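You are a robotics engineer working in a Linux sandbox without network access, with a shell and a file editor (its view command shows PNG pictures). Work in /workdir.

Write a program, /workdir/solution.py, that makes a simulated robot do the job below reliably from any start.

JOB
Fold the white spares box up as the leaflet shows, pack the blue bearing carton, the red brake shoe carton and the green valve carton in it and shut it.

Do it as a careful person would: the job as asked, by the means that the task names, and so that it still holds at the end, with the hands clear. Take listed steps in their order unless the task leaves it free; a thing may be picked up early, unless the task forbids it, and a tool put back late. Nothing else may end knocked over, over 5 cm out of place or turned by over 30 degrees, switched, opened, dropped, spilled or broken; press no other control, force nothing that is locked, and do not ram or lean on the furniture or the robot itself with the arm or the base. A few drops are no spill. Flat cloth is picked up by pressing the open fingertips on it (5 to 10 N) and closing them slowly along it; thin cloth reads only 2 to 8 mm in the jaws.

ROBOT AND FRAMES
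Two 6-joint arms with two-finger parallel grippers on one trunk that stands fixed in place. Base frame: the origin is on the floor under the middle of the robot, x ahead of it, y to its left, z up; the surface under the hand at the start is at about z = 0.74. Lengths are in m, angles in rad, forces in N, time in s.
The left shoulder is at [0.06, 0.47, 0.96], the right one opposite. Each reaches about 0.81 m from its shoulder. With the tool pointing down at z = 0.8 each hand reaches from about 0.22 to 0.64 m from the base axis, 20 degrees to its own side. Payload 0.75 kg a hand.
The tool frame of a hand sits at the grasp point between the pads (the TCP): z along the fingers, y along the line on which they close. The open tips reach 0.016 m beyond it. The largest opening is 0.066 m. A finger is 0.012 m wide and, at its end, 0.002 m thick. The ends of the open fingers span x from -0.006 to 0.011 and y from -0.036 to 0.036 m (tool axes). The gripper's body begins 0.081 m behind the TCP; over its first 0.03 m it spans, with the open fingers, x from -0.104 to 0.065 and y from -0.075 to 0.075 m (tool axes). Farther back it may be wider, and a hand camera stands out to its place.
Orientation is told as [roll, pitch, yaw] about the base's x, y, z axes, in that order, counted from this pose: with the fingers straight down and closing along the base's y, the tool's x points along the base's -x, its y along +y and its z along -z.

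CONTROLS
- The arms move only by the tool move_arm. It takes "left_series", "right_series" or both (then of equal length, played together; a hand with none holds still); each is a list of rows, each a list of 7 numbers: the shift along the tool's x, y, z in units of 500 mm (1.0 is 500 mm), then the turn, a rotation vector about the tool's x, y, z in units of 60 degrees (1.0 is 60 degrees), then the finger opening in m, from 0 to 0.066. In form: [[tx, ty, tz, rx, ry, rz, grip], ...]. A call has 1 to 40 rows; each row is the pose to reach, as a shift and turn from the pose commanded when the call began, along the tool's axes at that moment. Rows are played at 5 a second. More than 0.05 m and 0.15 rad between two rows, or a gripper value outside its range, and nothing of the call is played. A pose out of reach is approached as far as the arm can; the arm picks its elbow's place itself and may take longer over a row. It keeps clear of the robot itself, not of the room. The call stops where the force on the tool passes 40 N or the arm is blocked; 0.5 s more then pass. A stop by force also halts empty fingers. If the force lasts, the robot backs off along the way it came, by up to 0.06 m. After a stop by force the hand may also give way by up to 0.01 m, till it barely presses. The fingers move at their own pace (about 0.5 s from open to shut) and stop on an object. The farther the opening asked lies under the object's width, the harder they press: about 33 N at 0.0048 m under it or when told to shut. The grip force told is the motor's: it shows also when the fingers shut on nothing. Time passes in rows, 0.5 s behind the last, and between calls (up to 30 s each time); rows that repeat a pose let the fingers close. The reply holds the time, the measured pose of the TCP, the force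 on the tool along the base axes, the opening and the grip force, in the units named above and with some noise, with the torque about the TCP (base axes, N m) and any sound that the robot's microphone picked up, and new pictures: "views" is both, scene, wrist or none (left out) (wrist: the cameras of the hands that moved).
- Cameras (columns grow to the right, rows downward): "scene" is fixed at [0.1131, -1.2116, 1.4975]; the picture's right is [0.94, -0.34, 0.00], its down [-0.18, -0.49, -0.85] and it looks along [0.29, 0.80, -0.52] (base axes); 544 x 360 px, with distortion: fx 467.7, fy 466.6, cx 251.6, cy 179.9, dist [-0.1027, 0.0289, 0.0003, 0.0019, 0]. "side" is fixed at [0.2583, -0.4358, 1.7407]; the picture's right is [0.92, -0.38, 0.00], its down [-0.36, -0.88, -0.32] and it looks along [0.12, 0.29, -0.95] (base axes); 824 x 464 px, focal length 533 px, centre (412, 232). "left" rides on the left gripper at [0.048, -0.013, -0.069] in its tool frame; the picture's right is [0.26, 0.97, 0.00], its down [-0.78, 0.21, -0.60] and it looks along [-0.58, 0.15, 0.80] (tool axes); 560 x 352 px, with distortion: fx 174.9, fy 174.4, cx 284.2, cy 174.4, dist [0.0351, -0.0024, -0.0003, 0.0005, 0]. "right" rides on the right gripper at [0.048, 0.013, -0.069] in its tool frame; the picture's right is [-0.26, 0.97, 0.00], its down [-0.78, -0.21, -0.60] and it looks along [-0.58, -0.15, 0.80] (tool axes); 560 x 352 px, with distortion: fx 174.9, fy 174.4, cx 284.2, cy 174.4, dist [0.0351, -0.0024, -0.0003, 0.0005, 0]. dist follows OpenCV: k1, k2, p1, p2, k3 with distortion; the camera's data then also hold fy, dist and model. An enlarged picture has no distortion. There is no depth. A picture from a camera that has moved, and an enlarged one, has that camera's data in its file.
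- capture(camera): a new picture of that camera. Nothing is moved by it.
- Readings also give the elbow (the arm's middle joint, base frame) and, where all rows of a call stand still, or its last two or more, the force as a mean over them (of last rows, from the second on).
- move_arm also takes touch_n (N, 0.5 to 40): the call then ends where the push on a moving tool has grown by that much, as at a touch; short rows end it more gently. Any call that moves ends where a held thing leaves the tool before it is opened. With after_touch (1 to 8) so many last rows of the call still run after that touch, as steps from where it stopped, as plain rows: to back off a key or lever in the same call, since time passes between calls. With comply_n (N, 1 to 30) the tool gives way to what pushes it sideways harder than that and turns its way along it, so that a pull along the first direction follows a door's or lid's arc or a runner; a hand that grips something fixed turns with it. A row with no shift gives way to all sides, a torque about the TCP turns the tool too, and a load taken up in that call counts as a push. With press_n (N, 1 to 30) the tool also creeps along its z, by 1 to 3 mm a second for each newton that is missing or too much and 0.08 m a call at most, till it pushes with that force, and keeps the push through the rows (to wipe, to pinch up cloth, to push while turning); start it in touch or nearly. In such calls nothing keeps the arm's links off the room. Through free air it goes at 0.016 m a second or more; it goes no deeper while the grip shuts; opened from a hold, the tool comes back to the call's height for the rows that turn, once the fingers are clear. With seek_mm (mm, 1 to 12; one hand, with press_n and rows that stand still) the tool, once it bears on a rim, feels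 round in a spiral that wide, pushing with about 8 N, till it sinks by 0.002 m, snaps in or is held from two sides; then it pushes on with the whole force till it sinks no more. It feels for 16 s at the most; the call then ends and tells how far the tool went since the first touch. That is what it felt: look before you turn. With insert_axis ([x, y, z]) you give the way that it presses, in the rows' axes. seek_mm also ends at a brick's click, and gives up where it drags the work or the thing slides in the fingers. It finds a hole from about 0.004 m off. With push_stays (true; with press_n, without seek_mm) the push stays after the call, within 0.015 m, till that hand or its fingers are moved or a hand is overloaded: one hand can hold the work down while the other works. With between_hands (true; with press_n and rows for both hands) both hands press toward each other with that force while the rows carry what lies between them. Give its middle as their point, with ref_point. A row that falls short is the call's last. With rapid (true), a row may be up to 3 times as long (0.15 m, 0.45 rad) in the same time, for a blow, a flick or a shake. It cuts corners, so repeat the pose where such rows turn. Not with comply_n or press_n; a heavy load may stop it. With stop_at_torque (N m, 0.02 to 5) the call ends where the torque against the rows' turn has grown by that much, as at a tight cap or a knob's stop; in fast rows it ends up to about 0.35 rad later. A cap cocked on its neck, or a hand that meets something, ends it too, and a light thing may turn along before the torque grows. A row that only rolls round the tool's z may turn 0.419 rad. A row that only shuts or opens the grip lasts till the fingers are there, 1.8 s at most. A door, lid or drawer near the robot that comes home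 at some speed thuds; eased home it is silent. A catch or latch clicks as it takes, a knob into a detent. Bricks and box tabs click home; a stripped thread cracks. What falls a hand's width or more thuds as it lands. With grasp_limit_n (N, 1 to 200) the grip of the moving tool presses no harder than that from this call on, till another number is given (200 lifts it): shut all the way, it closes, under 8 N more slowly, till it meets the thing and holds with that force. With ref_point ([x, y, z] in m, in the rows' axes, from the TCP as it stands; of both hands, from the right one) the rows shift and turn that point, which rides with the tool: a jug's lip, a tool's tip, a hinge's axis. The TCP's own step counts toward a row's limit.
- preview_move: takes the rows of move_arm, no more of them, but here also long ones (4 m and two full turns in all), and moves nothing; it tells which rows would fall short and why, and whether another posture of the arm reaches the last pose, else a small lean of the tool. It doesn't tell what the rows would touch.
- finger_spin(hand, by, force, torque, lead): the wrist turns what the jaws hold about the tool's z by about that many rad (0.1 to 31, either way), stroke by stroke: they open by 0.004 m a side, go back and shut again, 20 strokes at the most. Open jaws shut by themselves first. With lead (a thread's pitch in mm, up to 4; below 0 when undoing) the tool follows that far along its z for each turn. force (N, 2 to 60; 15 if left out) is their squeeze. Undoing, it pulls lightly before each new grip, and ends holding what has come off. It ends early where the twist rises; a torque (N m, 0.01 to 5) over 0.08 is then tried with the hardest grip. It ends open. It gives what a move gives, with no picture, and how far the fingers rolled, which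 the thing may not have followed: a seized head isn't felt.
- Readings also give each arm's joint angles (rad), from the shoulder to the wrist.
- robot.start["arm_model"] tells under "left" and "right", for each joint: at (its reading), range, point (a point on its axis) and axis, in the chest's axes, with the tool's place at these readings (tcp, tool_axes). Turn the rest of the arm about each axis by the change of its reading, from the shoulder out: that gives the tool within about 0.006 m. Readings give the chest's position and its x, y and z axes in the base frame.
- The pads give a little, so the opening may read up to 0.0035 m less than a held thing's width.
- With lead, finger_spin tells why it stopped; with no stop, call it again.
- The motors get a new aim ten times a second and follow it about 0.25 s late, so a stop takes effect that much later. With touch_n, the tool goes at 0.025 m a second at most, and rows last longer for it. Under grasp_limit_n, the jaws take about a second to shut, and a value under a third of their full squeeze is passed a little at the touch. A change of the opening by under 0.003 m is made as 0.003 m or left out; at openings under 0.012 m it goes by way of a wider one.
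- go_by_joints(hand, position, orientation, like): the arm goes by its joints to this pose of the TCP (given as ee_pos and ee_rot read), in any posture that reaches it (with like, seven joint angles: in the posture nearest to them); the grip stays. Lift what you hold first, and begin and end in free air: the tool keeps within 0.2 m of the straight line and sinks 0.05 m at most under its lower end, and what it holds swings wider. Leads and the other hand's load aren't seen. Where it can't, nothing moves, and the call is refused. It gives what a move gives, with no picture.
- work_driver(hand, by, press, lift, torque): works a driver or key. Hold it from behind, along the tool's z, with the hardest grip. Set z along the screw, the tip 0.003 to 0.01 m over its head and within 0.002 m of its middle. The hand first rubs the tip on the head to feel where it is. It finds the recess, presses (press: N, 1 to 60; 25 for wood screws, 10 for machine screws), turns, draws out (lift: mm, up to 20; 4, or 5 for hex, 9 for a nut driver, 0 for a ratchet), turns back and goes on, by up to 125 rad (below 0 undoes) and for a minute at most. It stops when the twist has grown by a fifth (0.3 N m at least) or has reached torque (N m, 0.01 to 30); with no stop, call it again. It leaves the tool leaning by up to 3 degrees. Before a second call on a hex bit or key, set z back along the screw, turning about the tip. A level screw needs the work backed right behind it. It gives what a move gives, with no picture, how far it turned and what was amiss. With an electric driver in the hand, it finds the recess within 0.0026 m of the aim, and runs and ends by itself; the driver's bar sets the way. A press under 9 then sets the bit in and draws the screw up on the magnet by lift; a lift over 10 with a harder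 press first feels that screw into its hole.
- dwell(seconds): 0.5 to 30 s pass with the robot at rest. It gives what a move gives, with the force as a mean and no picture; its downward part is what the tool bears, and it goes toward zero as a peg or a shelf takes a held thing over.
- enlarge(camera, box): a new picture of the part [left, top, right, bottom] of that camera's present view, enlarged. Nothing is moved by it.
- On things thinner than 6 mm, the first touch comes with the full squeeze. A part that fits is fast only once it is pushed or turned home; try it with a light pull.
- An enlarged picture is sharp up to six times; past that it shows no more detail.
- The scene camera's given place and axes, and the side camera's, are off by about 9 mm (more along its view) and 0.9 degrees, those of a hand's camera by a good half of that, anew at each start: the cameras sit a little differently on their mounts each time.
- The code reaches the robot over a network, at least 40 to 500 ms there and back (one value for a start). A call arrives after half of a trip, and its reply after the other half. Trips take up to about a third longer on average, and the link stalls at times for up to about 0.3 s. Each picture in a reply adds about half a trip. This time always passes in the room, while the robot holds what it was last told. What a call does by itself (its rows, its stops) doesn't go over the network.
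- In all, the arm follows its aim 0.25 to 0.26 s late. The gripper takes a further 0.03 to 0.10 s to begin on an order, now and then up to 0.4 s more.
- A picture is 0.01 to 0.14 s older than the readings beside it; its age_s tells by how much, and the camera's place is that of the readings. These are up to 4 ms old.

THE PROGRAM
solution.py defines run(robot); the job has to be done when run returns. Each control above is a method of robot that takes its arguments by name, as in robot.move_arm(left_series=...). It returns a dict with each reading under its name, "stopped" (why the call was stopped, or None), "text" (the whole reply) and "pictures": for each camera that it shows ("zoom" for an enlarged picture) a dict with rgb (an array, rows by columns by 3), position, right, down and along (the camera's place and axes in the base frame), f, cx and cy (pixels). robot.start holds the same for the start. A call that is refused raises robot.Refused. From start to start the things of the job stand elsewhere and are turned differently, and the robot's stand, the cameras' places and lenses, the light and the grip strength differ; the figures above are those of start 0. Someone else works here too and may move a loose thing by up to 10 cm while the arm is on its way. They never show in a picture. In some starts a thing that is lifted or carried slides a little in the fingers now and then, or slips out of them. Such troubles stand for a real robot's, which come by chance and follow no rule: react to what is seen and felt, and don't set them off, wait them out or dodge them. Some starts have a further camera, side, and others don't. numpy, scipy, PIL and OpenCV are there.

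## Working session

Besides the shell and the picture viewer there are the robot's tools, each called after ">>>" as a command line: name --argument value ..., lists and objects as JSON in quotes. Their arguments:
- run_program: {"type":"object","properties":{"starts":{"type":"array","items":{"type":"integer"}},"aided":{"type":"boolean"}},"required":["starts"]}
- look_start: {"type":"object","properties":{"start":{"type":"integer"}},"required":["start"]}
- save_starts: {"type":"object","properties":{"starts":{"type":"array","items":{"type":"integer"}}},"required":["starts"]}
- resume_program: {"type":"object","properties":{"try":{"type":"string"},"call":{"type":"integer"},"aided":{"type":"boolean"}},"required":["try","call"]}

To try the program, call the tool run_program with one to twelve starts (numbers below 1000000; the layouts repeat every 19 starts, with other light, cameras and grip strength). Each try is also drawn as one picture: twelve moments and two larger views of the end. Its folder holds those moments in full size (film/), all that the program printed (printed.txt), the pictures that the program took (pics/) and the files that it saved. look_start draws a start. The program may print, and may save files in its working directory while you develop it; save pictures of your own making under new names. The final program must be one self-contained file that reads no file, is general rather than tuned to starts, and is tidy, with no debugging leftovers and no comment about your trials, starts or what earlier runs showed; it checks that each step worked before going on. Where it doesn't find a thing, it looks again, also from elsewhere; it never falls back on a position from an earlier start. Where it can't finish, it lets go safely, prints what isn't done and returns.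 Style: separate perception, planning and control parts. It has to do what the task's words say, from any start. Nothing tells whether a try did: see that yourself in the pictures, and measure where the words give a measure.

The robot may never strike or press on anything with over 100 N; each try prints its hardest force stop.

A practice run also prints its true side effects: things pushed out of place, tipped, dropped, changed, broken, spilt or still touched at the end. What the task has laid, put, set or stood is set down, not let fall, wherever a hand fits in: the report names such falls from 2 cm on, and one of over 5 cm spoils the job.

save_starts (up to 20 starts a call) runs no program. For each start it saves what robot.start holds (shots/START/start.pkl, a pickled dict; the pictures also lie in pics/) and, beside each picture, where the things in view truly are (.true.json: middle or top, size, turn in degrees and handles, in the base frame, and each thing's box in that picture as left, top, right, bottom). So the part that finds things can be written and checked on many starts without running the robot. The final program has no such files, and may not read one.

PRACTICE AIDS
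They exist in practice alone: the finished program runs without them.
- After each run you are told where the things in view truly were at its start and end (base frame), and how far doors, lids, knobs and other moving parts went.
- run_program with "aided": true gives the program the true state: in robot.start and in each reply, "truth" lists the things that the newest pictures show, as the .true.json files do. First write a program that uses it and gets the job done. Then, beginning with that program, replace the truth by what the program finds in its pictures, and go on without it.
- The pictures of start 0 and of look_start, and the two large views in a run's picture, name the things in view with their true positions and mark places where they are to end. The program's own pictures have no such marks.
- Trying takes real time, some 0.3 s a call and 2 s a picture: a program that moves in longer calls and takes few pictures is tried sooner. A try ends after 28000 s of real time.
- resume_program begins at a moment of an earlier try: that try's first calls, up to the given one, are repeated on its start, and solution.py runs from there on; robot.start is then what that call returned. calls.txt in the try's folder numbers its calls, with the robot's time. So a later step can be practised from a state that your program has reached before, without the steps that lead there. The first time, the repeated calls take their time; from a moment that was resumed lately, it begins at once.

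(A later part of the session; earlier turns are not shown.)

```bash
cd /workdir && cat src/g_job.py src/e_a_plan.py src/e_survey.py
```

```text
# ======================================================================================
# The job
# ======================================================================================


class Job:
    """The steps of the leaflet, each repeated until the pictures show that it has worked."""

    def __init__(self, rig):
        self.rig, self.box, self.place = rig, None, SIDE_PLACE

    def degrees(self, name):
        return self.box.angles[name] / DEG

    def attempt(self, action):
        try:
            action()
        except Trouble as trouble:
            print(f"Starting this step afresh: {trouble}")
            self.rig.let_go()
            return False
        return True

    def keep_in_place(self, slack):
        for _ in range(6):
            gap = pose_gap(self.place, self.box.pose)
            if max(np.linalg.norm(gap[:3]), 0.15 * abs(gap[5])) < slack:
                return
            self.attempt(lambda: move_box(self.box, self.place))
            self.box.survey()
            slack += 2 * MM

    def repeat(self, action, done, results, tries, slack=0.018):
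        """Do the action until it is done. `results` holds the sets of crease angles that it may end with."""
        for _ in range(tries):
            if not done():
                self.keep_in_place(slack)
                self.attempt(action)
                self.box.survey(results)
        if not done():
            raise Trouble("the card does not stay as it should: " + ", ".join(results[0]))

    def stand_up(self, name, aside, hold, least):
        ears = [ear for ear, panel in PANELS.items() if panel.parent == name]
        results = [result for splay in ((0, -5, -10) if ears else (0,))
                   for result in outcomes({name: range(0, 99, 2)} | dict.fromkeys(ears, [splay]))]
        levels = itertools.cycle(Folder.LEVELS)
        self.repeat(lambda: Folder(self.box, name, aside, next(levels)).work(hold),
                    lambda: self.degrees(name) > least, results, 16)

    def find_box(self):
        self.box = Box(self.rig, calibrate(self.rig))

    def raise_sides(self):
        self.keep_in_place(8 * MM)
        for name in ("near side", "far side"):
            self.stand_up(name, -0.03, 15, 82)

    def turn_ears_in(self):
        self.place = EAR_PLACE
        for name in ("far front ear", "far back ear", "near back ear", "near front ear"):
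            self.repeat(lambda: fold_ear(self.box, name), lambda: self.degrees(name) > 82,
                        outcomes({name: range(-12, 105, 2)}), 5, 0.012)

    def raise_front(self):
        self.stand_up("inner", 0.0, SETTING_TIME, 68)
        self.repeat(lambda: Roller(self.box).work(), lambda: self.degrees("front") > 43,
                    outcomes({"front": range(70)}), 7)

    def make_room(self):
        packer = Packer(self.box)
        for colour in CARTONS:
            for _ in range(3):
                carton = packer.finder.find(colour)
                if carton is None or not crowds(carton.spot, PACKING_PLACE):
                    break
                self.attempt(lambda: packer.shift(colour, carton, PACKING_PLACE))
        self.place = PACKING_PLACE

    def lock_front(self):
        sprung = outcomes({"front": range(30, 72), "top": (0, 16, 32), "inner": [80]})
        locked = outcomes({"front": [90], "top": [86], "inner": [94]})
        self.repeat(lambda: Locker(self.box).work(), lambda: self.degrees("front") > 83, locked + sprung, 5, 5 * MM)

    def raise_lid(self):
        self.place = LID_PLACE
        for name, aside in (("near wing", 0.0), ("far wing", 0.0), ("flap", -0.02)):
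            self.stand_up(name, aside, 8, 80)
        self.place = PACKING_PLACE
        self.repeat(lambda: Closer(self.box).raise_lid(), lambda: self.degrees("back") > 27,
                    outcomes({"back": range(60)}), 4, 8 * MM)

    def pack(self):
        packer, stowed, retaken = Packer(self.box), set(), []
        for turn in range(24):
            self.keep_in_place(0.012)
            inside, beside = packer.finder.look_into(self.box.pose)
            stowed = (stowed | set(inside)) - set(beside)
            strays = [colour for colour, carton in inside.items()
                      if not packer.berthed(colour, carton) and retaken.count(colour) < 3]
            missing = [colour for colour in CARTONS if colour not in stowed]
            if strays:
                retaken.append(strays[-1])
                stowed.remove(strays[-1])
                self.attempt(lambda: packer.pack(strays[-1], inside[strays[-1]], fallen=True))
            elif not missing:
                return
            elif self.attempt(lambda: packer.fetch(missing[turn // 4 % len(missing)], beside)) and not beside:
                continue
            self.box.survey()
        raise Trouble("a carton does not get into the box")

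    def shut(self):
        def lid_down():
            return slope("lid", self.box.angles) > 165 * DEG and self.degrees("back") > 80

        results = outcomes({"back": range(29, 90, 3), "lid": range(2, 97, 2)})
        self.box.survey(outcomes({"back": range(15, 60)}))
        for _ in range(3):
            self.repeat(lambda: Closer(self.box).tuck_in(), lid_down, results, 4)
            self.attempt(Closer(self.box).press_lid)
            self.box.survey(results)
            in_view, _ = Finder(self.rig).look_into(self.box.pose)
            if slope("lid", self.box.angles) > 177 * DEG and not in_view:
                return
        raise Trouble("the lid does not stay shut")


def run(robot):
    job = Job(Rig(robot))
    steps = [("finding the box", job.find_box), ("raising the side walls", job.raise_sides),
             ("turning the ears in", job.turn_ears_in), ("raising the front wall", job.raise_front),
             ("making room for the box", job.make_room), ("locking the front wall", job.lock_front),
             ("folding the lid up", job.raise_lid), ("packing the cartons", job.pack), ("shutting the box", job.shut)]
    for number, (_, step) in enumerate(steps):
        try:
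            step()
        except Trouble as trouble:
            job.rig.let_go()
            print(f"Stopped, as {trouble}. Not done: {', '.join(name for name, _ in steps[number:])}.")
            return
    print("The box is folded, packed and shut.")


# ======================================================================================
# Planning
# ======================================================================================
# The box is worked at four places that suit the arms' reach: there the right hand gets at the side walls, at the ears
# and the front wall, and at the lid's wings and flap; at the last the left hand gets at the front wall and the inside.

SIDE_PLACE = pose([0.41, -0.235, TABLE])
EAR_PLACE = pose([0.388, -0.248, TABLE])
LID_PLACE = pose([0.43, -0.115, TABLE], rot(EZ * -6 * DEG))
PACKING_PLACE = pose([0.378, -0.085, TABLE], rot(EZ * 11 * DEG))
BERTHS = {"green": (-0.022, -0.042), "blue": (-0.032, 0.026), "red": (0.034, 0.014)}


def outcomes(degrees):
    """All sets of crease angles that can be put together from these choices for each crease."""
    return [dict(zip(degrees, np.multiply(each, DEG))) for each in itertools.product(*degrees.values())]


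def least_lean(arm, tip_at):
    """The smallest lean at which the arm reaches a pose, which is given as a function of the lean."""
    for lean in np.arange(0, 50, 3) * DEG:
        if arm.reaches(tip_at(lean)):
            return lean
    raise Trouble(f"the {arm.name} hand does not reach that far")


def in_reach(spots, arm, margin=0.0):
    """Whether the arm gets to these spots with its fingers straight down."""
    return np.linalg.norm((spots - arm.chain.points[0])[..., :2], axis=-1) < 0.58 - margin


def crowds(spots, place, margin=0.0):
    """Whether a carton at these spots is too near to a box at this place for the hand to take it."""
    local = apply(inverse(place), spots)
    return (abs(local[..., 0]) < 0.165 + margin) & (local[..., 1] < 0.145 + margin)


def at_berth(colour, carton, place):
    """Whether a carton lies where it belongs in a box at this place."""
    local = inverse(place) @ carton.pose
    return np.linalg.norm(local[:2, 3] - BERTHS[colour]) < 0.014 and abs(local[0, 0]) < 0.4


def handy_spot(room, carton, arm, place):
    """The spot to slide a carton to: in reach, clear of the box and of all else, by a short and open way."""
    good = in_reach(GRID, arm, 0.025) & ~crowds(GRID, place, 0.025) & (room > 0.04)
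    spots = GRID[good]
    if not len(spots):
        raise Trouble("the table has no room for a carton")
    shares = np.linspace(0.3, 1, 12)[:, None, None]
    columns, rows = np.moveaxis(np.round(cells(carton.spot + shares * (spots - carton.spot))).astype(int), -1, 0)
    cost = (np.linalg.norm(spots - carton.spot, axis=1) + 10 * np.maximum(0.04 - room[rows, columns].min(0), 0) +
            2 * np.maximum(0.06 - room[good], 0))
    return spots[cost.argmin()]


# ======================================================================================
# Looking around
# ======================================================================================

FLAT = {name: 0.0 for name in PANELS}


def aloft(point, lean=0.0, sideways=0.0, roll=0.0, arm=None):
    """Waypoint with open fingers that point down, leaning away from the arm's shoulder and across that way."""
    outward = EX if arm is None else arm.outward(point)
    return Way(pose(point, rot(cross(outward, EZ) * lean + outward * sideways) @ rot(EZ * roll) @ DOWN), OPEN)


PARKED = {"left": aloft([0.30, 0.30, TABLE + 0.27]), "right": aloft([0.32, -0.42, TABLE + 0.27])}


def sight_blank(rig, hand, shape, count):
    """Look at the flat blank from many postures of one arm."""
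    arm, dice = rig.arms[hand], np.random.default_rng(count)
    low, high = {"left": ((0.28, -0.10, 0.09), (0.48, 0.10, 0.20)),
                 "right": ((0.29, -0.42, 0.07), (0.52, 0.0, 0.20))}[hand]
    middle = -np.sign(arm.chain.points[0, 1]) * 45 * DEG
    probe, sightings = rig.view(hand), []
    for roll in middle + np.linspace(-80, 80, count) * DEG:
        choices = []
        for _ in range(60):
            way = aloft(dice.uniform(low, high) + TABLE * EZ, *dice.uniform((-25, -30), (35, 30)) * DEG, roll, arm)
            if arm.reaches(way.tip):
                probe.pose = way.tip @ pose(-Chain.TIP) @ arm.chain.mount
                choices.append((len(Edges(shape, probe, EVERY_PANEL).point), way))
                if choices[-1][0] > 130:
                    break
        rig.move(**{hand: [max(choices, key=lambda choice: choice[0])[1]] * 2})
        view = rig.view(hand)
        camera = locate_camera(shape, view) or locate_camera(search_table(shape, [view]), view)
        if camera:
            sightings.append((hand, view, *camera))
    return sightings


def calibrate(rig):
    """Find the blank and learn from it how far the hands truly lie from their readings."""
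    chains = {hand: arm.chain for hand, arm in rig.arms.items()}
    shape = Shape(pose([0.42, -0.1, TABLE]), FLAT)
    for count in (12, 13, 14):
        sightings = []
        for hand, y in (("right", -0.15), ("left", 0.04)):
            above = aloft([0.31, y, TABLE + 0.29])
            rig.move(**{**{other: [PARKED[other]] for other in HANDS}, hand: [above]})
            if hand == "right":
                shape = search_table(shape, [rig.view(hand)])
            sightings += sight_blank(rig, hand, shape, count)
            rig.move(**{hand: [above, PARKED[hand]]})
        views = {hand: [view for name, view, *_ in sightings if name == hand] for hand in HANDS}
        if min(map(len, views.values())) < 7:
            continue
        place, misfits = fit_arms(chains, sightings, shape.pose)
        if np.percentile(misfits, 85) < 5:
            for hand in HANDS:
                fit_tip(chains[hand], views[hand])
            return Shape(place, FLAT)
    raise Trouble("the flat box is not to be found")


class Box:
    """What is known of the box, and the looks that keep it up to date."""

    LOOKOUTS = (((-0.085, -0.05), 0, 10), ((0.0, -0.13), 90, 8), ((-0.11, 0.02), 45, 5), ((0.02, -0.03), 0, 5),
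                ((-0.02, -0.22), 60, 5))

    def __init__(self, rig, shape):
        self.rig, self.shape, self.seen = rig, shape, shape

    @property
    def pose(self):
        return self.shape.pose

    @property
    def angles(self):
        return self.shape.angles

    def expect(self, **degrees):
        self.shape = self.shape.bent({name: angle * DEG for name, angle in degrees.items()})

    def survey(self, outcomes=({},)):
        """Look at the box from above: from two places, and from more until it and the worked panels show well."""
        views, found, middle = [], False, np.clip(self.pose[:3, 3], (0.37, -0.25, TABLE), (0.43, -0.08, TABLE))
        height = 0.06 + max(0.09, *(self.shape.bent(angles).height() for angles in outcomes[::-3]))
        for offset, roll, lean in self.LOOKOUTS:
            axes = rot(EZ * roll * DEG) @ rot(-EY * lean * DEG) @ DOWN
            self.rig.move([PARKED["left"]], [Way(pose(middle + [*offset, height], axes), OPEN)] * 2)
            views.append(self.rig.view("right"))
            if len(views) < 2:
                continue
            if not any(self.adopt(guess, views, outcomes) for guess in self.guesses(views)):
                height = max(height, 0.22)
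                continue
            found = True
            if not outcomes[0] or fits(self.shape, views, 0.65, 28, carried_by(outcomes[0])):
                break
        if not found:
            raise Trouble("the box is not to be made out")

    def guesses(self, views):
        shapes = self.shape, self.shape.bent(self.seen.angles)
        yield from shapes
        yield from (search_table(shape, views) for shape in shapes)

    def adopt(self, guess, views, outcomes):
        shape = track(guess, views, outcomes)
        if fits(shape, views):
            self.shape = self.seen = shape
        return self.shape is shape

    def confirm(self, hand):
        """Make sure, from where a hand is, that the box has stayed put."""
        views = [self.rig.view(hand)]
        shape = refine(self.shape, views, (5, 3, 2), [0.7 * MM, 0.7 * MM, 0.3 * DEG], {}, CAMERA_PLAY)[0]
        if not fits(shape, views, 0.4, 0):
            raise Trouble("the box has moved")
        self.shape = shape

    def lies_flat(self, hand, worked):
        """Whether the box shows on the table, from where a hand is that has just worked at a panel."""
        views = [self.rig.view(hand)]
        return fits(track(self.shape, views, outcomes({worked: range(0, 60, 4)})), views, 0.6, 0)


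class Finder:
    """Finds cartons: on the table with the left hand's camera, in the box with the right one's."""

    LOOKOUTS = (aloft([0.35, 0.16, TABLE + 0.24]), aloft([0.50, 0.20, TABLE + 0.20], roll=-15 * DEG),
                aloft([0.37, 0.03, TABLE + 0.17], roll=-75 * DEG), aloft([0.28, 0.06, TABLE + 0.18]),
                aloft([0.42, 0.34, TABLE + 0.22]))

    def __init__(self, rig):
        self.rig = rig

    def glimpse(self, colour, near, radius):
        """The carton, if it shows within this radius of a point from where the hand is."""
        view = self.rig.view("left")
        spots = sorted(patches(view, colour), key=lambda spot: np.linalg.norm(spot - near))
        for spot in [spot for spot in spots if np.linalg.norm(spot - near) < radius][:3]:
            part = view.part(spot + 0.065 * np.array([EX, EY, -EX, -EY]))
            carton = fit_carton(self.rig.view("left", part), colour, spot)
            if carton:
                return carton
        return None

    def find(self, colour):
        for lookout in self.LOOKOUTS:
            self.rig.move([lookout] * 2, [PARKED["right"]])
            carton = self.glimpse(colour, np.array([0.46, 0.08, TABLE]), 0.42)
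            if carton:
                return carton
        return None

    def look_into(self, place):
        """What lies in the box and beside it, as the right hand's camera shows it between the fingers."""
        self.rig.move([PARKED["left"]])
        self.rig.move(right=[Way(place @ pose([-0.02, 0.015, 0.23], rot(EX * 8 * DEG) @ DOWN), OPEN)] * 2)
        part = self.rig.view("right").part(GRID[around(place)])
        return contents(self.rig.view("right", part), place)

    def room(self, carton):
        views = []
        for lookout in self.LOOKOUTS[:2]:
            self.rig.move([lookout] * 2)
            views.append(self.rig.view("left"))
        return room_around(views, carton)
```

```bash
cd /workdir && cat src/d_control.py src/b_model.py
```

```text
# ======================================================================================
# Control
# ======================================================================================

DOWN = np.diag([-1.0, 1.0, -1.0])


def read_pose(reply, hand):
    roll, pitch, yaw = reply[hand + "_ee_rot"]
    return pose(reply[hand + "_ee_pos"], rot(EZ * yaw) @ rot(EY * pitch) @ rot(EX * roll) @ DOWN)


class Arm:
    """One arm: what it reads, what it was told, and how far its soft joints trail."""

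    SAG = np.array([0, -0.0007, 0, 0, -0.008, 0])
    FRICTION = np.array([0.002, 0.007, 0.009, 0.004, 0.004, 0.003])
    LOAD_FRICTION = np.array([0, 0.0008, 0, 0, 0, 0])
    STIFFNESS = np.array([50.0, 280.0, 240.0, 80.0, 45.0, 12.0])

    def __init__(self, name, start, picture):
        self.name = name
        chest = pose(start["chest position"], np.array(start["chest axes"]).T)
        axes = np.column_stack([picture[axis] for axis in ("right", "down", "along")])
        camera = pose(picture["position"], orthonormal(axes))
        self.chain = Chain(start["arm_model"][name], chest, inverse(read_pose(start, name)) @ camera)
        self.white = None
        self.read(start)
        self.grip = float(np.clip(self.opening, 0, OPEN))
        self.restart()

    def read(self, reply):
        self.reading = read_pose(reply, self.name)
        self.opening = reply[self.name + "_opening"]
        self.force = np.array(reply[self.name + "_wrist_force"])
        self.squeeze = reply[self.name + "_grasp_force"]
        q = np.array(reply[self.name + "_joint angles"])[Chain.JOINTS]
        tool, points, axes = self.chain.links(q)
        jacobian, miss = cross(axes, tool[:3, 3] - points).T, (self.reading - tool)[:3, 3]
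        self.q = q + jacobian.T @ np.linalg.solve(jacobian @ jacobian.T + 0.01 * np.eye(3), miss)

    def restart(self):
        """The robot takes the measured pose as the commanded one."""
        self.aim = self.reading
        self.wanted_q = self.q
        self.sense = np.zeros(6)
        self.push = np.zeros(3)
        self.trims = 0

    def trim(self):
        """In free air: average the misses since the last restart into the commanded pose. Gives the change."""
        self.trims += 1
        change = pose_gap(self.reading, self.chain.links(self.wanted_q)[0]) / self.trims
        self.aim = nudged(self.aim, change)
        self.wanted_q = self.wanted_q + (self.q - self.wanted_q) / self.trims
        return np.linalg.norm(change[:3]) + 0.1 * np.linalg.norm(change[3:])

    @property
    def tip(self):
        return self.chain.tip_pose(self.q)

    @property
    def wanted(self):
        return self.chain.tip_pose(self.wanted_q)

    def row(self, q, grip, push, origin):
        """The row that brings the joints to q and the tip to push, led by as much as they will trail."""
        self.sense = np.clip(self.sense + (q - self.wanted_q) / 0.002, -1, 1)
        load = self.chain.load(q)
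        lead = self.SAG * load + self.sense * (self.FRICTION + self.LOAD_FRICTION * abs(load))
        tool, points, axes = self.chain.links(q)
        lead += cross(axes, apply(tool, Chain.TIP) - points) @ push / self.STIFFNESS
        gap = pose_gap(self.chain.links(q + lead)[0], self.aim)
        self.aim = nudged(self.aim, gap / max(1, np.linalg.norm(gap[:3]) / 0.049, np.linalg.norm(gap[3:]) / 0.148))
        self.wanted_q, self.grip, self.push = q, grip, push
        step = inverse(origin) @ self.aim
        return [*map(float, step[:3, 3] / 0.5), *map(float, rotvec(step[:3, :3]) / (60 * DEG)), float(grip)]

    def grasp_axes(self, along, closing):
        """Tool orientation for these fingers, of the two possible the one that leaves the wrist least rolled."""
        axes = tool_axes(along, closing)
        outward = unit([1.0, -np.sign(self.chain.points[0, 1]), 0.0])
        return axes if axes[:, 0] @ (outward + EZ) < 0 else tool_axes(along, -closing)

    def outward(self, point):
        """The level direction from the shoulder to a point."""
        return unit((point - self.chain.points[0]) * [1, 1, 0])

    def reaches(self, tip):
        """Whether the tip gets there with the elbow and the wrist still bent."""
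        q, miss = self.chain.solve(tip, self.chain.rest)
        return miss < MM and q[2] > 0.65 and q[4] > 0.2 and bool(np.all(abs(q[:, None] - self.chain.limits) > 0.03))


class Way:
    """A waypoint: true pose of the tip frame, finger opening, and the force that the tip is to exert."""

    def __init__(self, tip, grip, push=(0.0, 0.0, 0.0)):
        self.tip, self.grip, self.push = tip, float(np.clip(grip, 0, OPEN)), np.array(push, float)


class Rig:
    """The robot: turns waypoints into rows and keeps the readings."""

    def __init__(self, robot):
        self.robot = robot
        self.clicks = 0
        self.arms = {hand: Arm(hand, robot.start, robot.start["pictures"][hand]) for hand in HANDS}

    def call(self, control, **arguments):
        try:
            reply = getattr(self.robot, control)(**arguments)
        except self.robot.Refused as refusal:
            raise Trouble(f"the robot refuses: {refusal}") from refusal
        self.clicks += str(reply.get("heard", "")).count("click")
        if "left_ee_pos" in reply:
            for arm in self.arms.values():
                arm.read(reply)
        return reply

    def plan(self, hand, ways, step, turn):
        """Joint readings, opening and push for each row along straight lines through the waypoints."""
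        arm = self.arms[hand]
        tip, q, push, rows = arm.wanted, arm.wanted_q, arm.push, []
        for way in ways:
            gap = pose_gap(way.tip, tip)
            lengths = np.linalg.norm([gap[:3], gap[3:], way.push - push], axis=1) / [step, turn, 4.0]
            count = max(1, int(np.ceil(lengths.max())))
            for part in np.arange(1, count + 1) / count:
                q, miss = arm.chain.solve(nudged(tip, gap * part), q)
                if miss > 3 * MM:
                    raise Trouble(f"the {hand} hand cannot reach {way.tip[:3, 3].round(3)}")
                rows.append((q, way.grip, push + (way.push - push) * part))
            tip, push = way.tip, way.push
        return rows

    def move(self, left=None, right=None, step=0.04, turn=0.13, carrying=False, **options):
        """Move through the waypoints. Card that slackens in the jaws stops a call, too; then the move goes on."""
        plans = {hand: self.plan(hand, ways, step, turn) for hand, ways in zip(HANDS, (left, right)) if ways}
        first, count, pauses = 0, max(map(len, plans.values())), 0
        while first < count:
            for hand, rows in plans.items():
                arm, origin = self.arms[hand], self.arms[hand].aim
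                options[hand + "_series"] = [arm.row(*rows[min(i, len(rows) - 1)], origin)
                                             for i in range(first, min(count, first + 40))]
            reply = self.call("move_arm", **options)
            stop = reply["stopped"]
            short = [hand for hand in plans if any(key.startswith(hand + " hand out of reach") for key in reply)]
            for hand in HANDS if stop else short:
                arm = self.arms[hand]
                plans.setdefault(hand, [(arm.wanted_q, arm.grip, arm.push)])
                arm.restart()
            slack = re.search(r"row (\d+).*held thing left", stop or "")
            if short or (stop and (carrying or not slack or pauses > 5)):
                raise Trouble(stop or f"the {short[0]} hand falls short")
            first = min(first + int(slack[1]), count - 1) if stop else first + 40
            pauses += bool(stop)

    def travel(self, **ways):
        """Move through free air, and make good what the hands miss their last waypoints by."""
        for _ in range(3):
            self.move(**ways)
            if max([self.arms[hand].trim() for hand in ways]) < 5 * MM:
                return
            ways = {hand: path[-1:] for hand, path in ways.items()}

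    def let_go(self):
        """Ease the jaws open and draw both hands back and up. One may have to wait for the other."""
        for hand in ("right", "left", "right"):
            arm = self.arms[hand]
            for shift in (0 * EZ, 0.02 * EZ - 0.05 * arm.tip[:3, 2], 0.06 * EZ - 0.03 * arm.outward(arm.tip[:3, 3])):
                with contextlib.suppress(Trouble):
                    if arm.tip[2, 3] < TABLE + 0.16:
                        self.move(**{hand: [Way(pose(shift) @ arm.tip, arm.opening + 0.012)] * 2}, step=0.015,
                                  grasp_limit_n=200)
        for arm in self.arms.values():
            if arm.tip[2, 3] > TABLE + 0.07:
                arm.trim()

    def wait(self, seconds):
        self.call("dwell", seconds=seconds)

    def view(self, hand, part=None):
        """A new picture of a hand's camera, or of a part of it, enlarged."""
        reply = self.call("capture", camera=hand) if part is None else self.call("enlarge", camera=hand, box=part)
        picture, arm = reply["pictures"][hand if part is None else "zoom"], self.arms[hand]
        if arm.white is None:
            arm.white = white_of(picture)
        return View(picture, arm.white, arm.chain, arm.q)


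# ======================================================================================
# The box and the cartons
# ======================================================================================
# Box frame: origin on the table under the middle of the base, y toward the front wall, z up.
# The "near" side is that of negative x. Panels are drawn as they lie in the flat blank, in mm.

CARD = 2.7 * MM
RIM = 56 * MM


class Panel:
    """A stiff panel: its parent, a point on its crease, the way it extends from there, its outline."""

    def __init__(self, parent, crease, outward, outline):
        self.parent = parent
        self.crease = np.array([*np.multiply(crease, MM), CARD / 2])
        self.outward = np.array([*outward, 0.0])
        self.outline = np.array([[x * MM, y * MM, CARD / 2] for x, y in outline])
        if np.sum(cross(self.outline, np.roll(self.outline, -1, 0))[:, 2]) < 0:
            self.outline = self.outline[::-1]
        self.length = np.max((self.outline - self.crease) @ self.outward)

    def frame(self, aside=0.0):
        """Crease frame in the flat blank: x outward, z up, moved along the box's x or y by `aside`."""
        along = cross(EZ, self.outward)
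        return pose(self.crease + aside * abs(along), np.column_stack([self.outward, along, EZ]))


def make_panels():
    def mirrored(half):
        return half + [(-x, y) for x, y in half[::-1]]

    panels = {
        "base": Panel(None, (0, 0), (0, 1), mirrored([(101.5, -81.5), (101.5, 81.5)])),
        "front": Panel("base", (0, 81.5), (0, 1), mirrored([(102.2, 81.5), (102.2, 134.5)])),
        "top": Panel("front", (0, 134.5), (0, 1), mirrored([(98, 134.5), (98, 141.3)])),
        "inner": Panel("top", (0, 141.3), (0, 1), mirrored([(98, 141.3), (95.2, 191)])),
        "back": Panel("base", (0, -81.5), (0, -1), mirrored([(100.7, -134.9), (100.7, -81.5)])),
        "lid": Panel("back", (0, -134.9), (0, -1), mirrored([(97.2, -287.7), (97.2, -134.9)])),
        "flap": Panel("lid", (0, -287.7), (0, -1), mirrored([(80.7, -332.3), (92, -287.7)])),
    }
    side = [(101.5, -78.4), (153.5, -78.4), (153.5, 78.4), (101.5, 78.4)]
    ear = [(104, 78.3), (151.5, 78.3), (151.5, 117.5), (141.7, 137), (104, 137)]
    wing = [(97.2, -140.5), (105.2, -141.8), (113.9, -147.2), (123, -157.7), (132.4, -171.8), (141.6, -189.6),
            (141.6, -262.7), (97.2, -280.3)]
    for name, s in (("near", -1), ("far", 1)):
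        panels[name + " side"] = Panel("base", (101.5 * s, 0), (s, 0), [(x * s, y) for x, y in side])
        for end, e in (("front", 1), ("back", -1)):
            panels[f"{name} {end} ear"] = Panel(name + " side", (128 * s, 78.3 * e), (0, e),
                                                [(x * s, y * e) for x, y in ear])
        panels[name + " wing"] = Panel("lid", (97.2 * s, -226), (s, 0), [(x * s, y) for x, y in wing])
    return panels


PANELS = make_panels()


def lineage(name):
    """A panel and those that it hangs on."""
    return [name] + (lineage(PANELS[name].parent) if PANELS[name].parent else [])


def folded(name, angles):
    """The motion that takes a panel from the flat blank to its place at these crease angles."""
    panel = PANELS[name]
    if panel.parent is None:
        return np.eye(4)
    return folded(panel.parent, angles) @ turn_about(panel.crease, cross(panel.outward, EZ) * angles.get(name, 0.0))


def slope(name, angles):
    """How far a panel has turned in all, where its crease and those it hangs on are parallel."""
    return sum(angles[each] for each in lineage(name))


def rest_angle(bend):
    """Where a crease springs back to from a bend that was held for a while."""
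    return 0.63 * (bend - 7.5 * DEG)


CARTONS = {"green": (0.055, 0.040, 0.018), "blue": (0.060, 0.045, 0.018), "red": (0.075, 0.045, 0.018)}


class Carton:
    """A carton as it rests: the pose of the middle of its underside, and its size along that pose's axes."""

    def __init__(self, x, y, yaw, size):
        self.pose, self.size = pose([x, y, TABLE], rot(EZ * yaw)), np.array(size)
        self.spot = self.pose[:3, 3]
        self.corners = apply(self.pose, np.array(list(itertools.product((-0.5, 0.5), (-0.5, 0.5), (0, 1)))) * size)
```

```bash
cd /workdir && cat runs/068_start315/printed.txt; ls runs/068_start315 runs/068_start315/film; ls runs/068_start315/pics | tail -40; tail -60 runs/068_start315/calls.txt | cut -c1-160
```

```text
Starting this step afresh: the box has moved
Starting this step afresh: the box has moved
Starting this step afresh: the box has moved
Stopped, as the card does not stay as it should: back, lid. Not done: shutting the box.
runs/068_start315:
calls.txt
film
film.png
pics
printed.txt
solution.py

runs/068_start315/film:
00_0s.png
01_36s.png
02_88s.png
03_132s.png
04_216s.png
05_305s.png
06_485s.png
07_669s.png
08_831s.png
09_976s.png
10_1208s.png
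11_1410s.png
724_right.json
724_right.png
726_right.json
726_right.png
728_left.json
728_left.png
744_right.json
744_right.png
746_right.json
746_right.png
748_right.json
748_right.png
750_right.json
750_right.png
752_left.json
752_left.png
757_right.json
757_right.png
760_right.json
760_right.png
762_right.json
762_right.png
764_right.json
764_right.png
766_left.json
766_left.png
771_right.json
771_right.png
773_right.json
773_right.png
775_right.json
775_right.png
777_right.json
777_right.png
779_left.json
779_left.png
784_right.json
784_right.png
786_right.json
786_right.png
666 1257.8 s move_arm
667 1257.8 s capture
668 1260.9 s move_arm
669 1260.9 s capture
670 1263.6 s move_arm
671 1267.6 s move_arm
672 1272.6 s move_arm
673 1275.4 s move_arm
674 1278.7 s move_arm
675 1280.3 s move_arm
676 1281.7 s move_arm
677 1284.0 s move_arm
678 1285.6 s move_arm
679 1287.6 s move_arm
680 1289.2 s move_arm
681 1297.8 s dwell
682 1300.6 s move_arm
683 1303.5 s move_arm
684 1303.6 s capture
685 1307.1 s move_arm
686 1307.2 s capture
687 1322.3 s move_arm
688 1322.4 s capture
689 1325.9 s move_arm
690 1326.0 s capture
691 1329.1 s move_arm
692 1329.2 s capture
693 1330.5 s move_arm
694 1332.3 s move_arm
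695 1334.1 s move_arm
696 1337.9 s move_arm
697 1338.0 s capture
698 1341.5 s move_arm
699 1341.6 s capture
700 1356.5 s move_arm
701 1356.6 s capture
702 1360.1 s move_arm
703 1360.1 s capture
704 1363.3 s move_arm
705 1363.3 s capture
706 1364.4 s move_arm
707 1366.2 s move_arm
708 1368.0 s move_arm
709 1371.9 s move_arm
710 1372.0 s capture
711 1375.5 s move_arm
712 1375.6 s capture
713 1390.9 s move_arm
714 1391.0 s capture
715 1394.5 s move_arm
716 1394.5 s capture
717 1397.7 s move_arm
718 1397.8 s capture
719 1398.9 s move_arm
720 1400.7 s move_arm
721 1402.5 s move_arm
722 1406.5 s move_arm
723 1406.6 s capture
724 1410.2 s move_arm
725 1410.2 s capture
```

```bash
cd /workdir && ls runs/068_start315/pics | grep png | tail -32; cat src/c_percept.py
```

```text
694_right.png
696_right.png
699_right.png
700_zoom.png
702_left.png
703_zoom.png
706_left.png
707_zoom.png
716_right.png
718_right.png
721_right.png
722_zoom.png
724_right.png
726_right.png
728_left.png
744_right.png
746_right.png
748_right.png
750_right.png
752_left.png
757_right.png
760_right.png
762_right.png
764_right.png
766_left.png
771_right.png
773_right.png
775_right.png
777_right.png
779_left.png
784_right.png
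786_right.png


# ======================================================================================
# Perception
# ======================================================================================

WOOD_TINT = 0.63
CAMERA_PLAY = np.array([0.4 * MM] * 3 + [0.12 * DEG] * 3)
CELL = 3 * MM
GRID = np.stack(np.broadcast_arrays(np.arange(0.0, 0.85, CELL)[:, None], np.arange(-0.8, 0.6, CELL), TABLE), -1)


def disc(radius):
    return cv2.getStructuringElement(cv2.MORPH_ELLIPSE, (2 * radius + 1,) * 2)


def cells(points):
    """Column and row in the table's grid."""
    return ((points - GRID[0, 0]) / CELL)[..., 1::-1]


def white_of(picture):
    """The colour that a camera gives to white card, from a picture that shows some."""
    rgb = cv2.blur(np.float32(picture["rgb"]), (5, 5)).reshape(-1, 3)
    rgb = rgb[rgb.max(1) < 248]
    white = np.median(rgb[rgb.min(1) >= np.percentile(rgb.min(1), 94)], 0)
    return white / white.mean()


class View:
    """A picture of a hand camera, with the camera's pose and the joint readings that go with it."""

    def __init__(self, picture, white, chain, q):
        self.lens, self.q = picture, q
        self.pose = self.reckoned = chain.camera_pose(q, chain.errors)
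        self.rgb = np.float32(picture["rgb"] / white)
        smooth = cv2.GaussianBlur(self.rgb, (0, 0), 1.0)
        level = np.percentile(smooth.max(2), 90)
        self.rgb, self.smooth = self.rgb / level, smooth / level
        self.white = self.rgb[..., 2] - WOOD_TINT * self.rgb[..., 0]
        dark = cv2.morphologyEx(np.uint8(self.smooth.max(2) < 0.3), cv2.MORPH_OPEN, disc(3))
        self.clear = np.float32(1 - cv2.dilate(dark, disc(3)))

    def project(self, points, camera=None):
        """Pixels of points; those that the lens does not take in come to lie far outside the picture."""
        camera, lens = self.pose if camera is None else camera, self.lens
        local = (points - camera[:3, 3]) @ camera[:3, :3]
        x, y = (local[..., i] / np.maximum(local[..., 2], 1e-4) for i in (0, 1))
        k1, k2, p1, p2, k3 = lens.get("dist", np.zeros(5))
        r2 = np.minimum(x * x + y * y, 4.0)
        gain = 1 + r2 * (k1 + r2 * (k2 + r2 * k3))
        x, y = x * gain + 2 * p1 * x * y + p2 * (r2 + 2 * x * x), y * gain + 2 * p2 * x * y + p1 * (r2 + 2 * y * y)
        pixels = np.stack([lens["cx"] + lens["f"] * x, lens["cy"] + lens.get("fy", lens["f"]) * y], -1) - 0.5
        return np.where(r2[..., None] < 4.0, pixels, -999.0)

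    def part(self, points):
        """Left, top, right and bottom of the part of the picture that holds these points."""
        pixels = self.project(points)
        return np.clip([pixels.min(0), pixels.max(0)], 0, self.white.shape[::-1]).ravel().tolist()

    def flatten(self, image, height=0.0):
        """An image laid onto the table's grid, as if all that it shows lay at this height."""
        return pick(image, self.project(GRID + height * EZ))


def pick(image, pixels):
    """Values of an image at a two-dimensional array of pixels; zero outside it."""
    if not pixels.size:
        return np.zeros(pixels.shape[:2], np.float32)
    return cv2.remap(np.float32(image), np.float32(pixels), None, cv2.INTER_LINEAR)


def panel_features():
    """Bounding planes of every panel, which of them are cut edges, and points spread along all edges."""
    planes = np.tile([0.0, 0.0, 1.0, -9.0], (len(PANELS), 10, 1))
    cut, samples = np.zeros(planes.shape[:2], bool), []
    for index, (name, panel) in enumerate(PANELS.items()):
        hinged = [other for other in PANELS.values() if other.parent == name or (other is panel and panel.parent)]
        planes[index, :2] = [0, 0, 1, -CARD], [0, 0, -1, 0]
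        for side, (a, b) in enumerate(zip(panel.outline, np.roll(panel.outline, -1, 0)), 2):
            length, tangent = np.linalg.norm(b - a), unit(b - a)
            normal = cross(tangent, EZ)
            planes[index, side] = [*normal, -normal @ a]
            cut[index, side] = not any(abs(([a, b] - other.crease) @ other.outward).max() < MM for other in hinged)
            for run in np.linspace(3 * MM, length - 3 * MM, int(length / (7 * MM))):
                for face in (-1, 1, 0) if cut[index, side] else (-1, 1):
                    samples.append([index, face, *(a + run * tangent + face * CARD / 2 * EZ), *tangent])
    return planes, cut, np.array(samples)


class Shape:
    """The box at a given pose and given crease angles."""

    PLANES, CUT, SAMPLES = panel_features()
    CARRIES = {name: np.array([name in lineage(other) for other in PANELS]) for name in PANELS}

    def __init__(self, place, angles):
        self.pose, self.angles = place, angles
        self.frames = np.array([place @ folded(name, angles) for name in PANELS])

    def bent(self, angles):
        return Shape(self.pose, {**self.angles, **angles})

    def corners(self):
        return [apply(frame, panel.outline) for frame, panel in zip(self.frames, PANELS.values())]

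    def height(self):
        return np.vstack(self.corners())[:, 2].max() - TABLE

    def cast(self, eye, points):
        """Whether the rays from the eye through the points meet a white face, and at what share of the way."""
        normals = self.PLANES[..., :3] @ self.frames[:, :3, :3].transpose(0, 2, 1)
        height = np.einsum("psi,pi->ps", normals, eye - self.frames[:, :3, 3]) + self.PLANES[..., 3]
        rays = np.float32(points - eye).T
        white, nearest = np.zeros(len(points), bool), np.full(len(points), np.inf, np.float32)
        for normal, above, cut in zip(np.float32(normals), np.float32(height), self.CUT):
            rate = normal @ rays + np.float32(1e-12)
            share = -above[:, None] / rate
            entries = np.where(rate < 0, share, 0)
            entry = entries.max(0)
            hit = (entry < np.where(rate < 0, np.inf, share).min(0)) & (entry < nearest)
            nearest[hit], white[hit] = entry[hit], ~cut[entries[:, hit].argmax(0)]
        return white, nearest


class Edges:
    """The edges of a shape that a view should show: steps from white card to something else, and dark cuts on white."""

    PROBES = np.array([-3.5, -0.4, 0.4, 3.5])
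    TAPS = np.arange(-8, 9) / 2
    STEP = np.float32(-TAPS * np.exp(-TAPS ** 2 / 4) / 3.9)[None]
    LINE = np.float32((TAPS ** 2 / 2 - 1) * np.exp(-TAPS ** 2 / 4) / 3.4)[None]

    def __init__(self, shape, view, panels):
        self.view, eye = view, view.pose[:3, 3]
        samples = shape.SAMPLES[panels[shape.SAMPLES[:, 0].astype(int)]]
        panel, frames = samples[:, 0].astype(int), shape.frames[samples[:, 0].astype(int)]
        point = np.einsum("nij,nj->ni", frames[:, :3, :3], samples[:, 2:5]) + frames[:, :3, 3]
        tangent = np.einsum("nij,nj->ni", frames[:, :3, :3], samples[:, 5:])
        across = cross(tangent, point - eye)
        across /= np.linalg.norm(across, axis=1, keepdims=True)
        pixel = view.project(point)
        along = view.project(point + MM * tangent) - pixel
        normal = along[:, ::-1] * [1, -1] / (np.linalg.norm(along, axis=1, keepdims=True) + 1e-9)
        scale = np.sum((view.project(point + MM * across) - pixel) * normal, 1) / MM
        keep = np.flatnonzero(pick(view.clear, pixel[:, None] + normal[:, None] * self.PROBES[:, None]).min(1) > 0.9)
        probes = point[keep, None] + (across[keep] / scale[keep, None])[:, None] * self.PROBES[:, None]
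        white, share = (part.reshape(-1, 4) for part in shape.cast(eye, probes.reshape(-1, 3)))
        pattern = white @ [8, 4, 2, 1]
        usable = np.where(samples[keep, 1] == 0, pattern == 9, (pattern == 12) | (pattern == 3))
        usable &= share[:, 1:3].min(1) > 0.975
        keep, self.sign = keep[usable], (1 * white[:, 0] - white[:, 3])[usable]
        self.panel, self.point, self.pixel, self.normal = panel[keep], point[keep], pixel[keep], normal[keep]
        self.gradient = across[keep] * scale[keep, None]

    def match(self, reach):
        """How many pixels off each edge is found, and how distinct it is, from 0 to 1."""
        if not len(self.point):
            return np.zeros(0), np.zeros(0)
        offsets = np.arange(-reach - 4, reach + 4.1, 0.5)
        pixels = self.pixel[:, None] + self.normal[:, None] * offsets[:, None]
        profile, window = pick(self.view.white, pixels), np.ones((1, 11), np.uint8)
        step = self.sign[:, None] * cv2.filter2D(profile, -1, self.STEP)
        line = 2 * cv2.filter2D(profile, -1, self.LINE - self.LINE.mean())
        clear = cv2.erode(pick(self.view.clear, pixels), window[:, :5])
        contrast = np.where(self.sign[:, None] == 0, line, step) * clear
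        level = np.maximum(cv2.dilate(profile, window), 0.09)
        contrast, level, offsets = contrast[:, 8:-8], level[:, 8:-8], offsets[8:-8]
        peaks = (contrast[:, 1:-1] >= contrast[:, :-2]) & (contrast[:, 1:-1] > contrast[:, 2:])
        merit = peaks * (contrast / np.sqrt(level) * (1 - 0.4 * abs(offsets) / reach))[:, 1:-1]
        rows, best = np.arange(len(merit)), merit.argmax(1) + 1
        before, peak, after = (contrast[rows, best + i] for i in (-1, 0, 1))
        fine = 0.25 * (after - before) / np.maximum(2 * peak - before - after, 1e-6)
        distinct = (merit.max(1) > 0) * np.clip(peak / level[rows, best] * 5 - 1, 0, 1)
        return offsets[best] + np.clip(fine, -0.25, 0.25), distinct

    def found(self):
        return self.match(2.0)[1]


EVERY_PANEL = np.ones(len(PANELS), bool)


def carried_by(names):
    """Which panels turn with any of these."""
    return np.any([Shape.CARRIES[name] for name in names] + [~EVERY_PANEL], 0)


def refine(shape, views, reaches, place_spread, angle_spread, camera_spread, panels=EVERY_PANEL):
    """Fit the box's place and crease angles, and the poses of the views, to the edges that the views show.

    The spreads tell how far each may be off. Gives the new shape and the last normal matrix; views change in place.
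    """
    names = list(angle_spread)
    spread = np.r_[place_spread, list(angle_spread.values()), np.tile(camera_spread, len(views))]
    moved, first = np.zeros(len(spread)), 3 + len(names)
    for reach in reaches:
        rows, misses, trust = [], [], []
        for number, view in enumerate(views):
            edges = Edges(shape, view, panels)
            row = np.zeros((len(edges.point), len(spread)))
            row[:, :2] = edges.gradient[:, :2]
            row[:, 2] = cross(edges.point - shape.pose[:3, 3], edges.gradient)[:, 2]
            for column, name in enumerate(names, 3):
                crease = shape.frames[list(PANELS).index(name)] @ PANELS[name].frame()
                turn = -cross(edges.point - crease[:3, 3], edges.gradient) @ crease[:3, 1]
                row[:, column] = turn * shape.CARRIES[name][edges.panel]
            lever = edges.point - view.pose[:3, 3]
            row[:, first + 6 * number:][:, :6] = -np.c_[edges.gradient, cross(lever, edges.gradient)]
            miss, distinct = edges.match(reach)
            rows, misses, trust = rows + [row], misses + [miss], trust + [distinct]
        rows, misses, trust = np.vstack(rows), np.concatenate(misses), np.concatenate(trust)
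        step = np.zeros(len(spread))
        for noise in np.geomspace(reach, max(0.6, reach / 6), 6):
            weights = trust / (noise ** 2 + (misses - rows @ step) ** 2) / 3
            normal = rows.T @ (rows * weights[:, None])
            step = np.linalg.solve(normal + np.diag(spread ** -2.0), rows.T @ (weights * misses) - moved / spread ** 2)
        moved += step
        shape = Shape(nudged(shape.pose, np.r_[step[:2], 0, 0, 0, step[2]]),
                      {**shape.angles, **{name: shape.angles[name] + change for name, change in zip(names, step[3:])}})
        for view, change in zip(views, step[first:].reshape(-1, 6)):
            view.pose = nudged(view.pose, change)
    return shape, normal


def support(shape, views, panels=EVERY_PANEL):
    """How many of the shape's edge points the views bear out, and how many they should."""
    found = np.concatenate([Edges(shape, view, panels).found() for view in views])
    return found.sum(), len(found)


def search_table(shape, views):
    """The shape moved to where on the whole table its silhouette fits the views best."""
    def whiteness(view):
        red, _, blue = view.smooth.transpose(2, 0, 1)
        return np.clip((blue / (red + 0.02) - 0.83) / 0.08, -1, 1) * view.clear * np.clip(red / 0.7, 0, 1)

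    maps = [view.flatten(whiteness(view)) for view in views]
    middle = np.round(cells(shape.pose[:3, 3])).astype(int)
    half, best = int(0.39 / CELL), (-np.inf, shape.pose)
    for yaw in np.arange(-60, 61, 3) * DEG:
        place = pose(GRID[middle[1], middle[0]], rot(EZ * yaw))
        corners, score = Shape(place, shape.angles).corners(), 0
        for view, evidence in zip(views, maps):
            eye, inside = view.pose[:3, 3], np.zeros((2 * half + 1,) * 2, np.uint8)
            for points in corners:
                shadow = eye + (points - eye) * (eye[2] - TABLE) / np.maximum(eye[2] - points[:, 2:], 0.03)
                cv2.fillConvexPoly(inside, np.int32(np.round(cells(shadow) - middle + half)), 1)
            score = score + cv2.filter2D(evidence, -1, np.float32(3.0 * inside - 2.0 * cv2.dilate(inside, disc(6))),
                                         borderType=cv2.BORDER_CONSTANT)
        row, column = np.unravel_index(score.argmax(), score.shape)
        if score.max() > best[0]:
            best = score.max(), pose(GRID[row, column], place[:3, :3])
    return Shape(best[1], shape.angles)


def track(shape, views, outcomes):
    """The shape fitted to the views, after work that may have left the creases at any of these sets of angles."""
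    moving = carried_by(outcomes[0])
    for view in views:
        view.pose = view.reckoned
    shape = refine(shape, views, (16, 12, 8, 5, 3), [0.015, 0.015, 5 * DEG], {}, CAMERA_PLAY, ~moving)[0]

    def merit(candidate):
        found, expected = support(candidate, views, moving)
        return found / (expected + 10)

    shape = max(map(shape.bent, outcomes), key=merit)
    loose = {name: 1.5 * DEG for name, angle in shape.angles.items() if angle} | dict.fromkeys(outcomes[0], 4 * DEG)
    return refine(shape, views, (4, 3, 2), [5 * MM, 5 * MM, 2 * DEG], loose, CAMERA_PLAY)[0]


def fits(shape, views, share=0.7, least=50, panels=EVERY_PANEL):
    found, expected = support(shape, views, panels)
    return found >= max(least, share * expected)


def locate_camera(shape, view):
    """Pose of a view's camera in the box frame and the covariance of that pose, or None if the box does not fit."""
    view = copy.copy(view)
    shape, normal = refine(shape, [view], (20, 16, 12, 8, 5, 3, 2), [1e-6] * 3, {}, [0.015] * 3 + [0.07] * 3)
    if not fits(shape, [view], 0.85):
        return None
    axes = np.kron(np.eye(2), shape.pose[:3, :3].T)
    return inverse(shape.pose) @ view.pose, axes @ np.linalg.inv(normal[3:, 3:] + 10 * np.eye(6)) @ axes.T


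def find_fingertips(views, chain):
    """Pixels of the two open fingertips: the outermost points of what is dark in every view."""
    brightest = np.sort([view.rgb.max(2) for view in views], 0)[-2]
    fine = cv2.resize(brightest, None, fx=3, fy=3, interpolation=cv2.INTER_CUBIC)
    dark = (np.argwhere(fine < 0.55)[:, ::-1] - 1) / 3
    tips = []
    for corner in chain.TIP + chain.CORNERS:
        pixel, ahead = views[0].project(np.array([corner, corner + 0.01 * EZ]), chain.mount)
        near = dark[np.linalg.norm(dark - pixel, axis=1) < 30]
        if not len(near):
            raise Trouble("a fingertip does not show in its hand's camera")
        run = near @ unit(ahead - pixel)
        tips.append(near[run > run.max() - 0.8].mean(0) + 0.8 * unit(ahead - pixel))
    return np.array(tips)


def fit_arms(chains, sightings, place):
    """Set the errors of both arms from sightings (hand, view, camera pose in the box frame, its covariance).

    Gives the box's pose and how badly each sighting fits.
    """
    whiteners = [np.linalg.inv(np.linalg.cholesky(covariance + np.diag(CAMERA_PLAY ** 2)))
                 for *_, covariance in sightings]
    loads = [chains[hand].load(view.q) for hand, view, *_ in sightings]

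    def unpack(x):
        return dict(zip(HANDS, x[3:].reshape(2, -1) * Chain.SPREAD)), nudged(place, np.r_[x[:2], 0, 0, 0, x[2]])

    def misfits(x):
        errors, box = unpack(x)
        return np.array([whitener @ pose_gap(seen, inverse(box) @ chains[hand].camera_pose(view.q, errors[hand], load))
                         for (hand, view, seen, _), whitener, load in zip(sightings, whiteners, loads)])

    x = least_squares(lambda x: np.r_[misfits(x).ravel(), x], np.zeros(3 + 2 * len(Chain.SPREAD)),
                      loss="soft_l1", f_scale=3, ftol=1e-4).x
    errors, box = unpack(x)
    for hand, chain in chains.items():
        chain.errors = errors[hand]
    return box, np.linalg.norm(misfits(x), axis=1)


def fit_tip(chain, views):
    """Set where the fingers end, from where the calibrated camera sees them."""
    seen, camera = find_fingertips(views, chain), nudged(chain.mount, chain.errors[18:])
    chain.tip = least_squares(lambda tip: (views[0].project(tip + chain.CORNERS, camera) - seen).ravel(), chain.TIP).x


def coloured(view, colour):
    red, green, blue = view.smooth.transpose(2, 0, 1)
    pink = (0.36 * red + 0.54 * blue > green + 0.02) & (red > blue + 0.1)
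    brown = (abs(blue - WOOD_TINT * red) < 0.09 * red) & (abs(green - 0.8 * red) < 0.07 * red)
    return np.uint8({"red": pink | (red > 1.6 * green + 0.04) & (green < 1.25 * blue + 0.02),
                     "green": green > 1.1 * np.maximum(red, blue) + 0.03,
                     "blue": blue > np.maximum(1.2 * red, 1.1 * green) + 0.04,
                     "wood": brown & (red > 0.35)}[colour])


def around(place):
    """Which cells of the table's grid lie under a box at this place or just beside it."""
    local = apply(inverse(place), GRID)
    return (abs(local[..., 0]) < 0.14) & (local[..., 1] > -0.13) & (local[..., 1] < 0.2)


def contents(view, place):
    """The cartons that a view from above shows in the box and those just beside it, each as if it lay flat."""
    near, inside, beside = around(place), {}, {}
    for colour, size in CARTONS.items():
        shows = np.uint8((view.flatten(coloured(view, colour), size[2]) > 0.5) & near)
        shows = cv2.morphologyEx(cv2.morphologyEx(shows, cv2.MORPH_CLOSE, disc(5)), cv2.MORPH_OPEN, disc(1)) > 0
        if shows.sum() * CELL ** 2 > 2e-4:
            (x, y), (length, width), turn = cv2.minAreaRect(np.float32(GRID[shows][:, :2]))
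            carton = Carton(x, y, (turn + 90 * (width > length)) * DEG, size)
            within = np.all(abs(apply(inverse(place), carton.spot))[:2] < (0.095, 0.072))
            (inside if within else beside)[colour] = carton
    return inside, beside


def patches(view, colour):
    """Points over the table where the view shows a patch of this colour that could be a carton."""
    flat = np.uint8(view.flatten(coloured(view, colour), 0.015) > 0.5)
    _, _, stats, middles = cv2.connectedComponentsWithStats(cv2.morphologyEx(flat, cv2.MORPH_CLOSE, disc(2)))
    return [GRID[round(row), round(column)] + 0.015 * EZ
            for (column, row), area in zip(middles[1:], stats[1:, 4] * CELL ** 2) if 3e-4 < area < 8e-3]


def fit_carton(view, colour, near):
    """The carton whose outline matches the coloured patch at a point of an enlarged view, or None."""
    mask = cv2.morphologyEx(coloured(view, colour), cv2.MORPH_CLOSE, disc(3))
    middle = tuple(map(float, view.project(near)))
    pixel = np.linalg.norm(near - view.pose[:3, 3]) / view.lens["f"]
    hulls = map(cv2.convexHull, cv2.findContours(mask, cv2.RETR_EXTERNAL, cv2.CHAIN_APPROX_SIMPLE)[0])
    hulls = [hull for hull in hulls if cv2.pointPolygonTest(hull, middle, True) * pixel > -0.01]
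    if not hulls:
        return None
    hull = max(hulls, key=cv2.contourArea)
    patch, pale = cv2.fillConvexPoly(np.zeros_like(mask), hull, 1) > 0, (view.white > 0.17) & (mask == 0)
    if pale[patch].mean() < 0.08:
        return None
    # Where fingers hide the carton or glare pales it, it may reach beyond the patch.
    veiled = cv2.morphologyEx(np.uint8(patch | pale | (view.clear == 0)), cv2.MORPH_OPEN, disc(4))
    beyond = cv2.distanceTransform(1 - veiled, cv2.DIST_L2, 5)
    directions = ray(np.arange(0, 360, 10) * DEG)
    extent = (hull[:, 0] @ directions).max(0)

    def misses(x, size):
        corners = view.project(Carton(*x, size).corners)
        spill = np.maximum(extent - (corners @ directions).max(0) + MM / pixel, 0)
        return pixel * np.r_[spill, pick(beyond, (2 * corners + corners[:, None]) / 3).ravel()]

    def slopes(x, size):
        return np.transpose([(misses(x + step, size) - misses(x - step, size)) / (2 * step.max())
                             for step in np.diag([0.4 * MM, 0.4 * MM, 0.01])])

    a, b, c = CARTONS[colour]
    for size in (a, b, c), (a, c, b), (b, c, a):
        best = min((least_squares(misses, [*near[:2], yaw], slopes, x_scale=[1, 1, 30], args=(size,), max_nfev=20)
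                    for yaw in np.arange(4) * np.pi / 4), key=lambda fit: fit.cost)
        if best.fun.max() < 4 * MM:
            carton = Carton(*best.x, size)
            whole = cv2.convexHull(np.float32(view.project(carton.corners)))
            return carton if cv2.contourArea(hull) > 0.6 * cv2.contourArea(whole) else None
    return None


def room_around(views, carton):
    """For each cell of the table's grid, how far it is from anything but bare table and this carton."""
    bare = np.uint8(np.any([view.flatten(coloured(view, "wood")) > 0.5 for view in views], 0))
    own = cv2.fillConvexPoly(np.zeros_like(bare), cv2.convexHull(np.int32(np.round(cells(carton.corners)))), 1)
    bare = cv2.morphologyEx(bare | cv2.dilate(own, disc(5)), cv2.MORPH_CLOSE, disc(2))
    return cv2.distanceTransform(bare, cv2.DIST_L2, 5) * CELL
```

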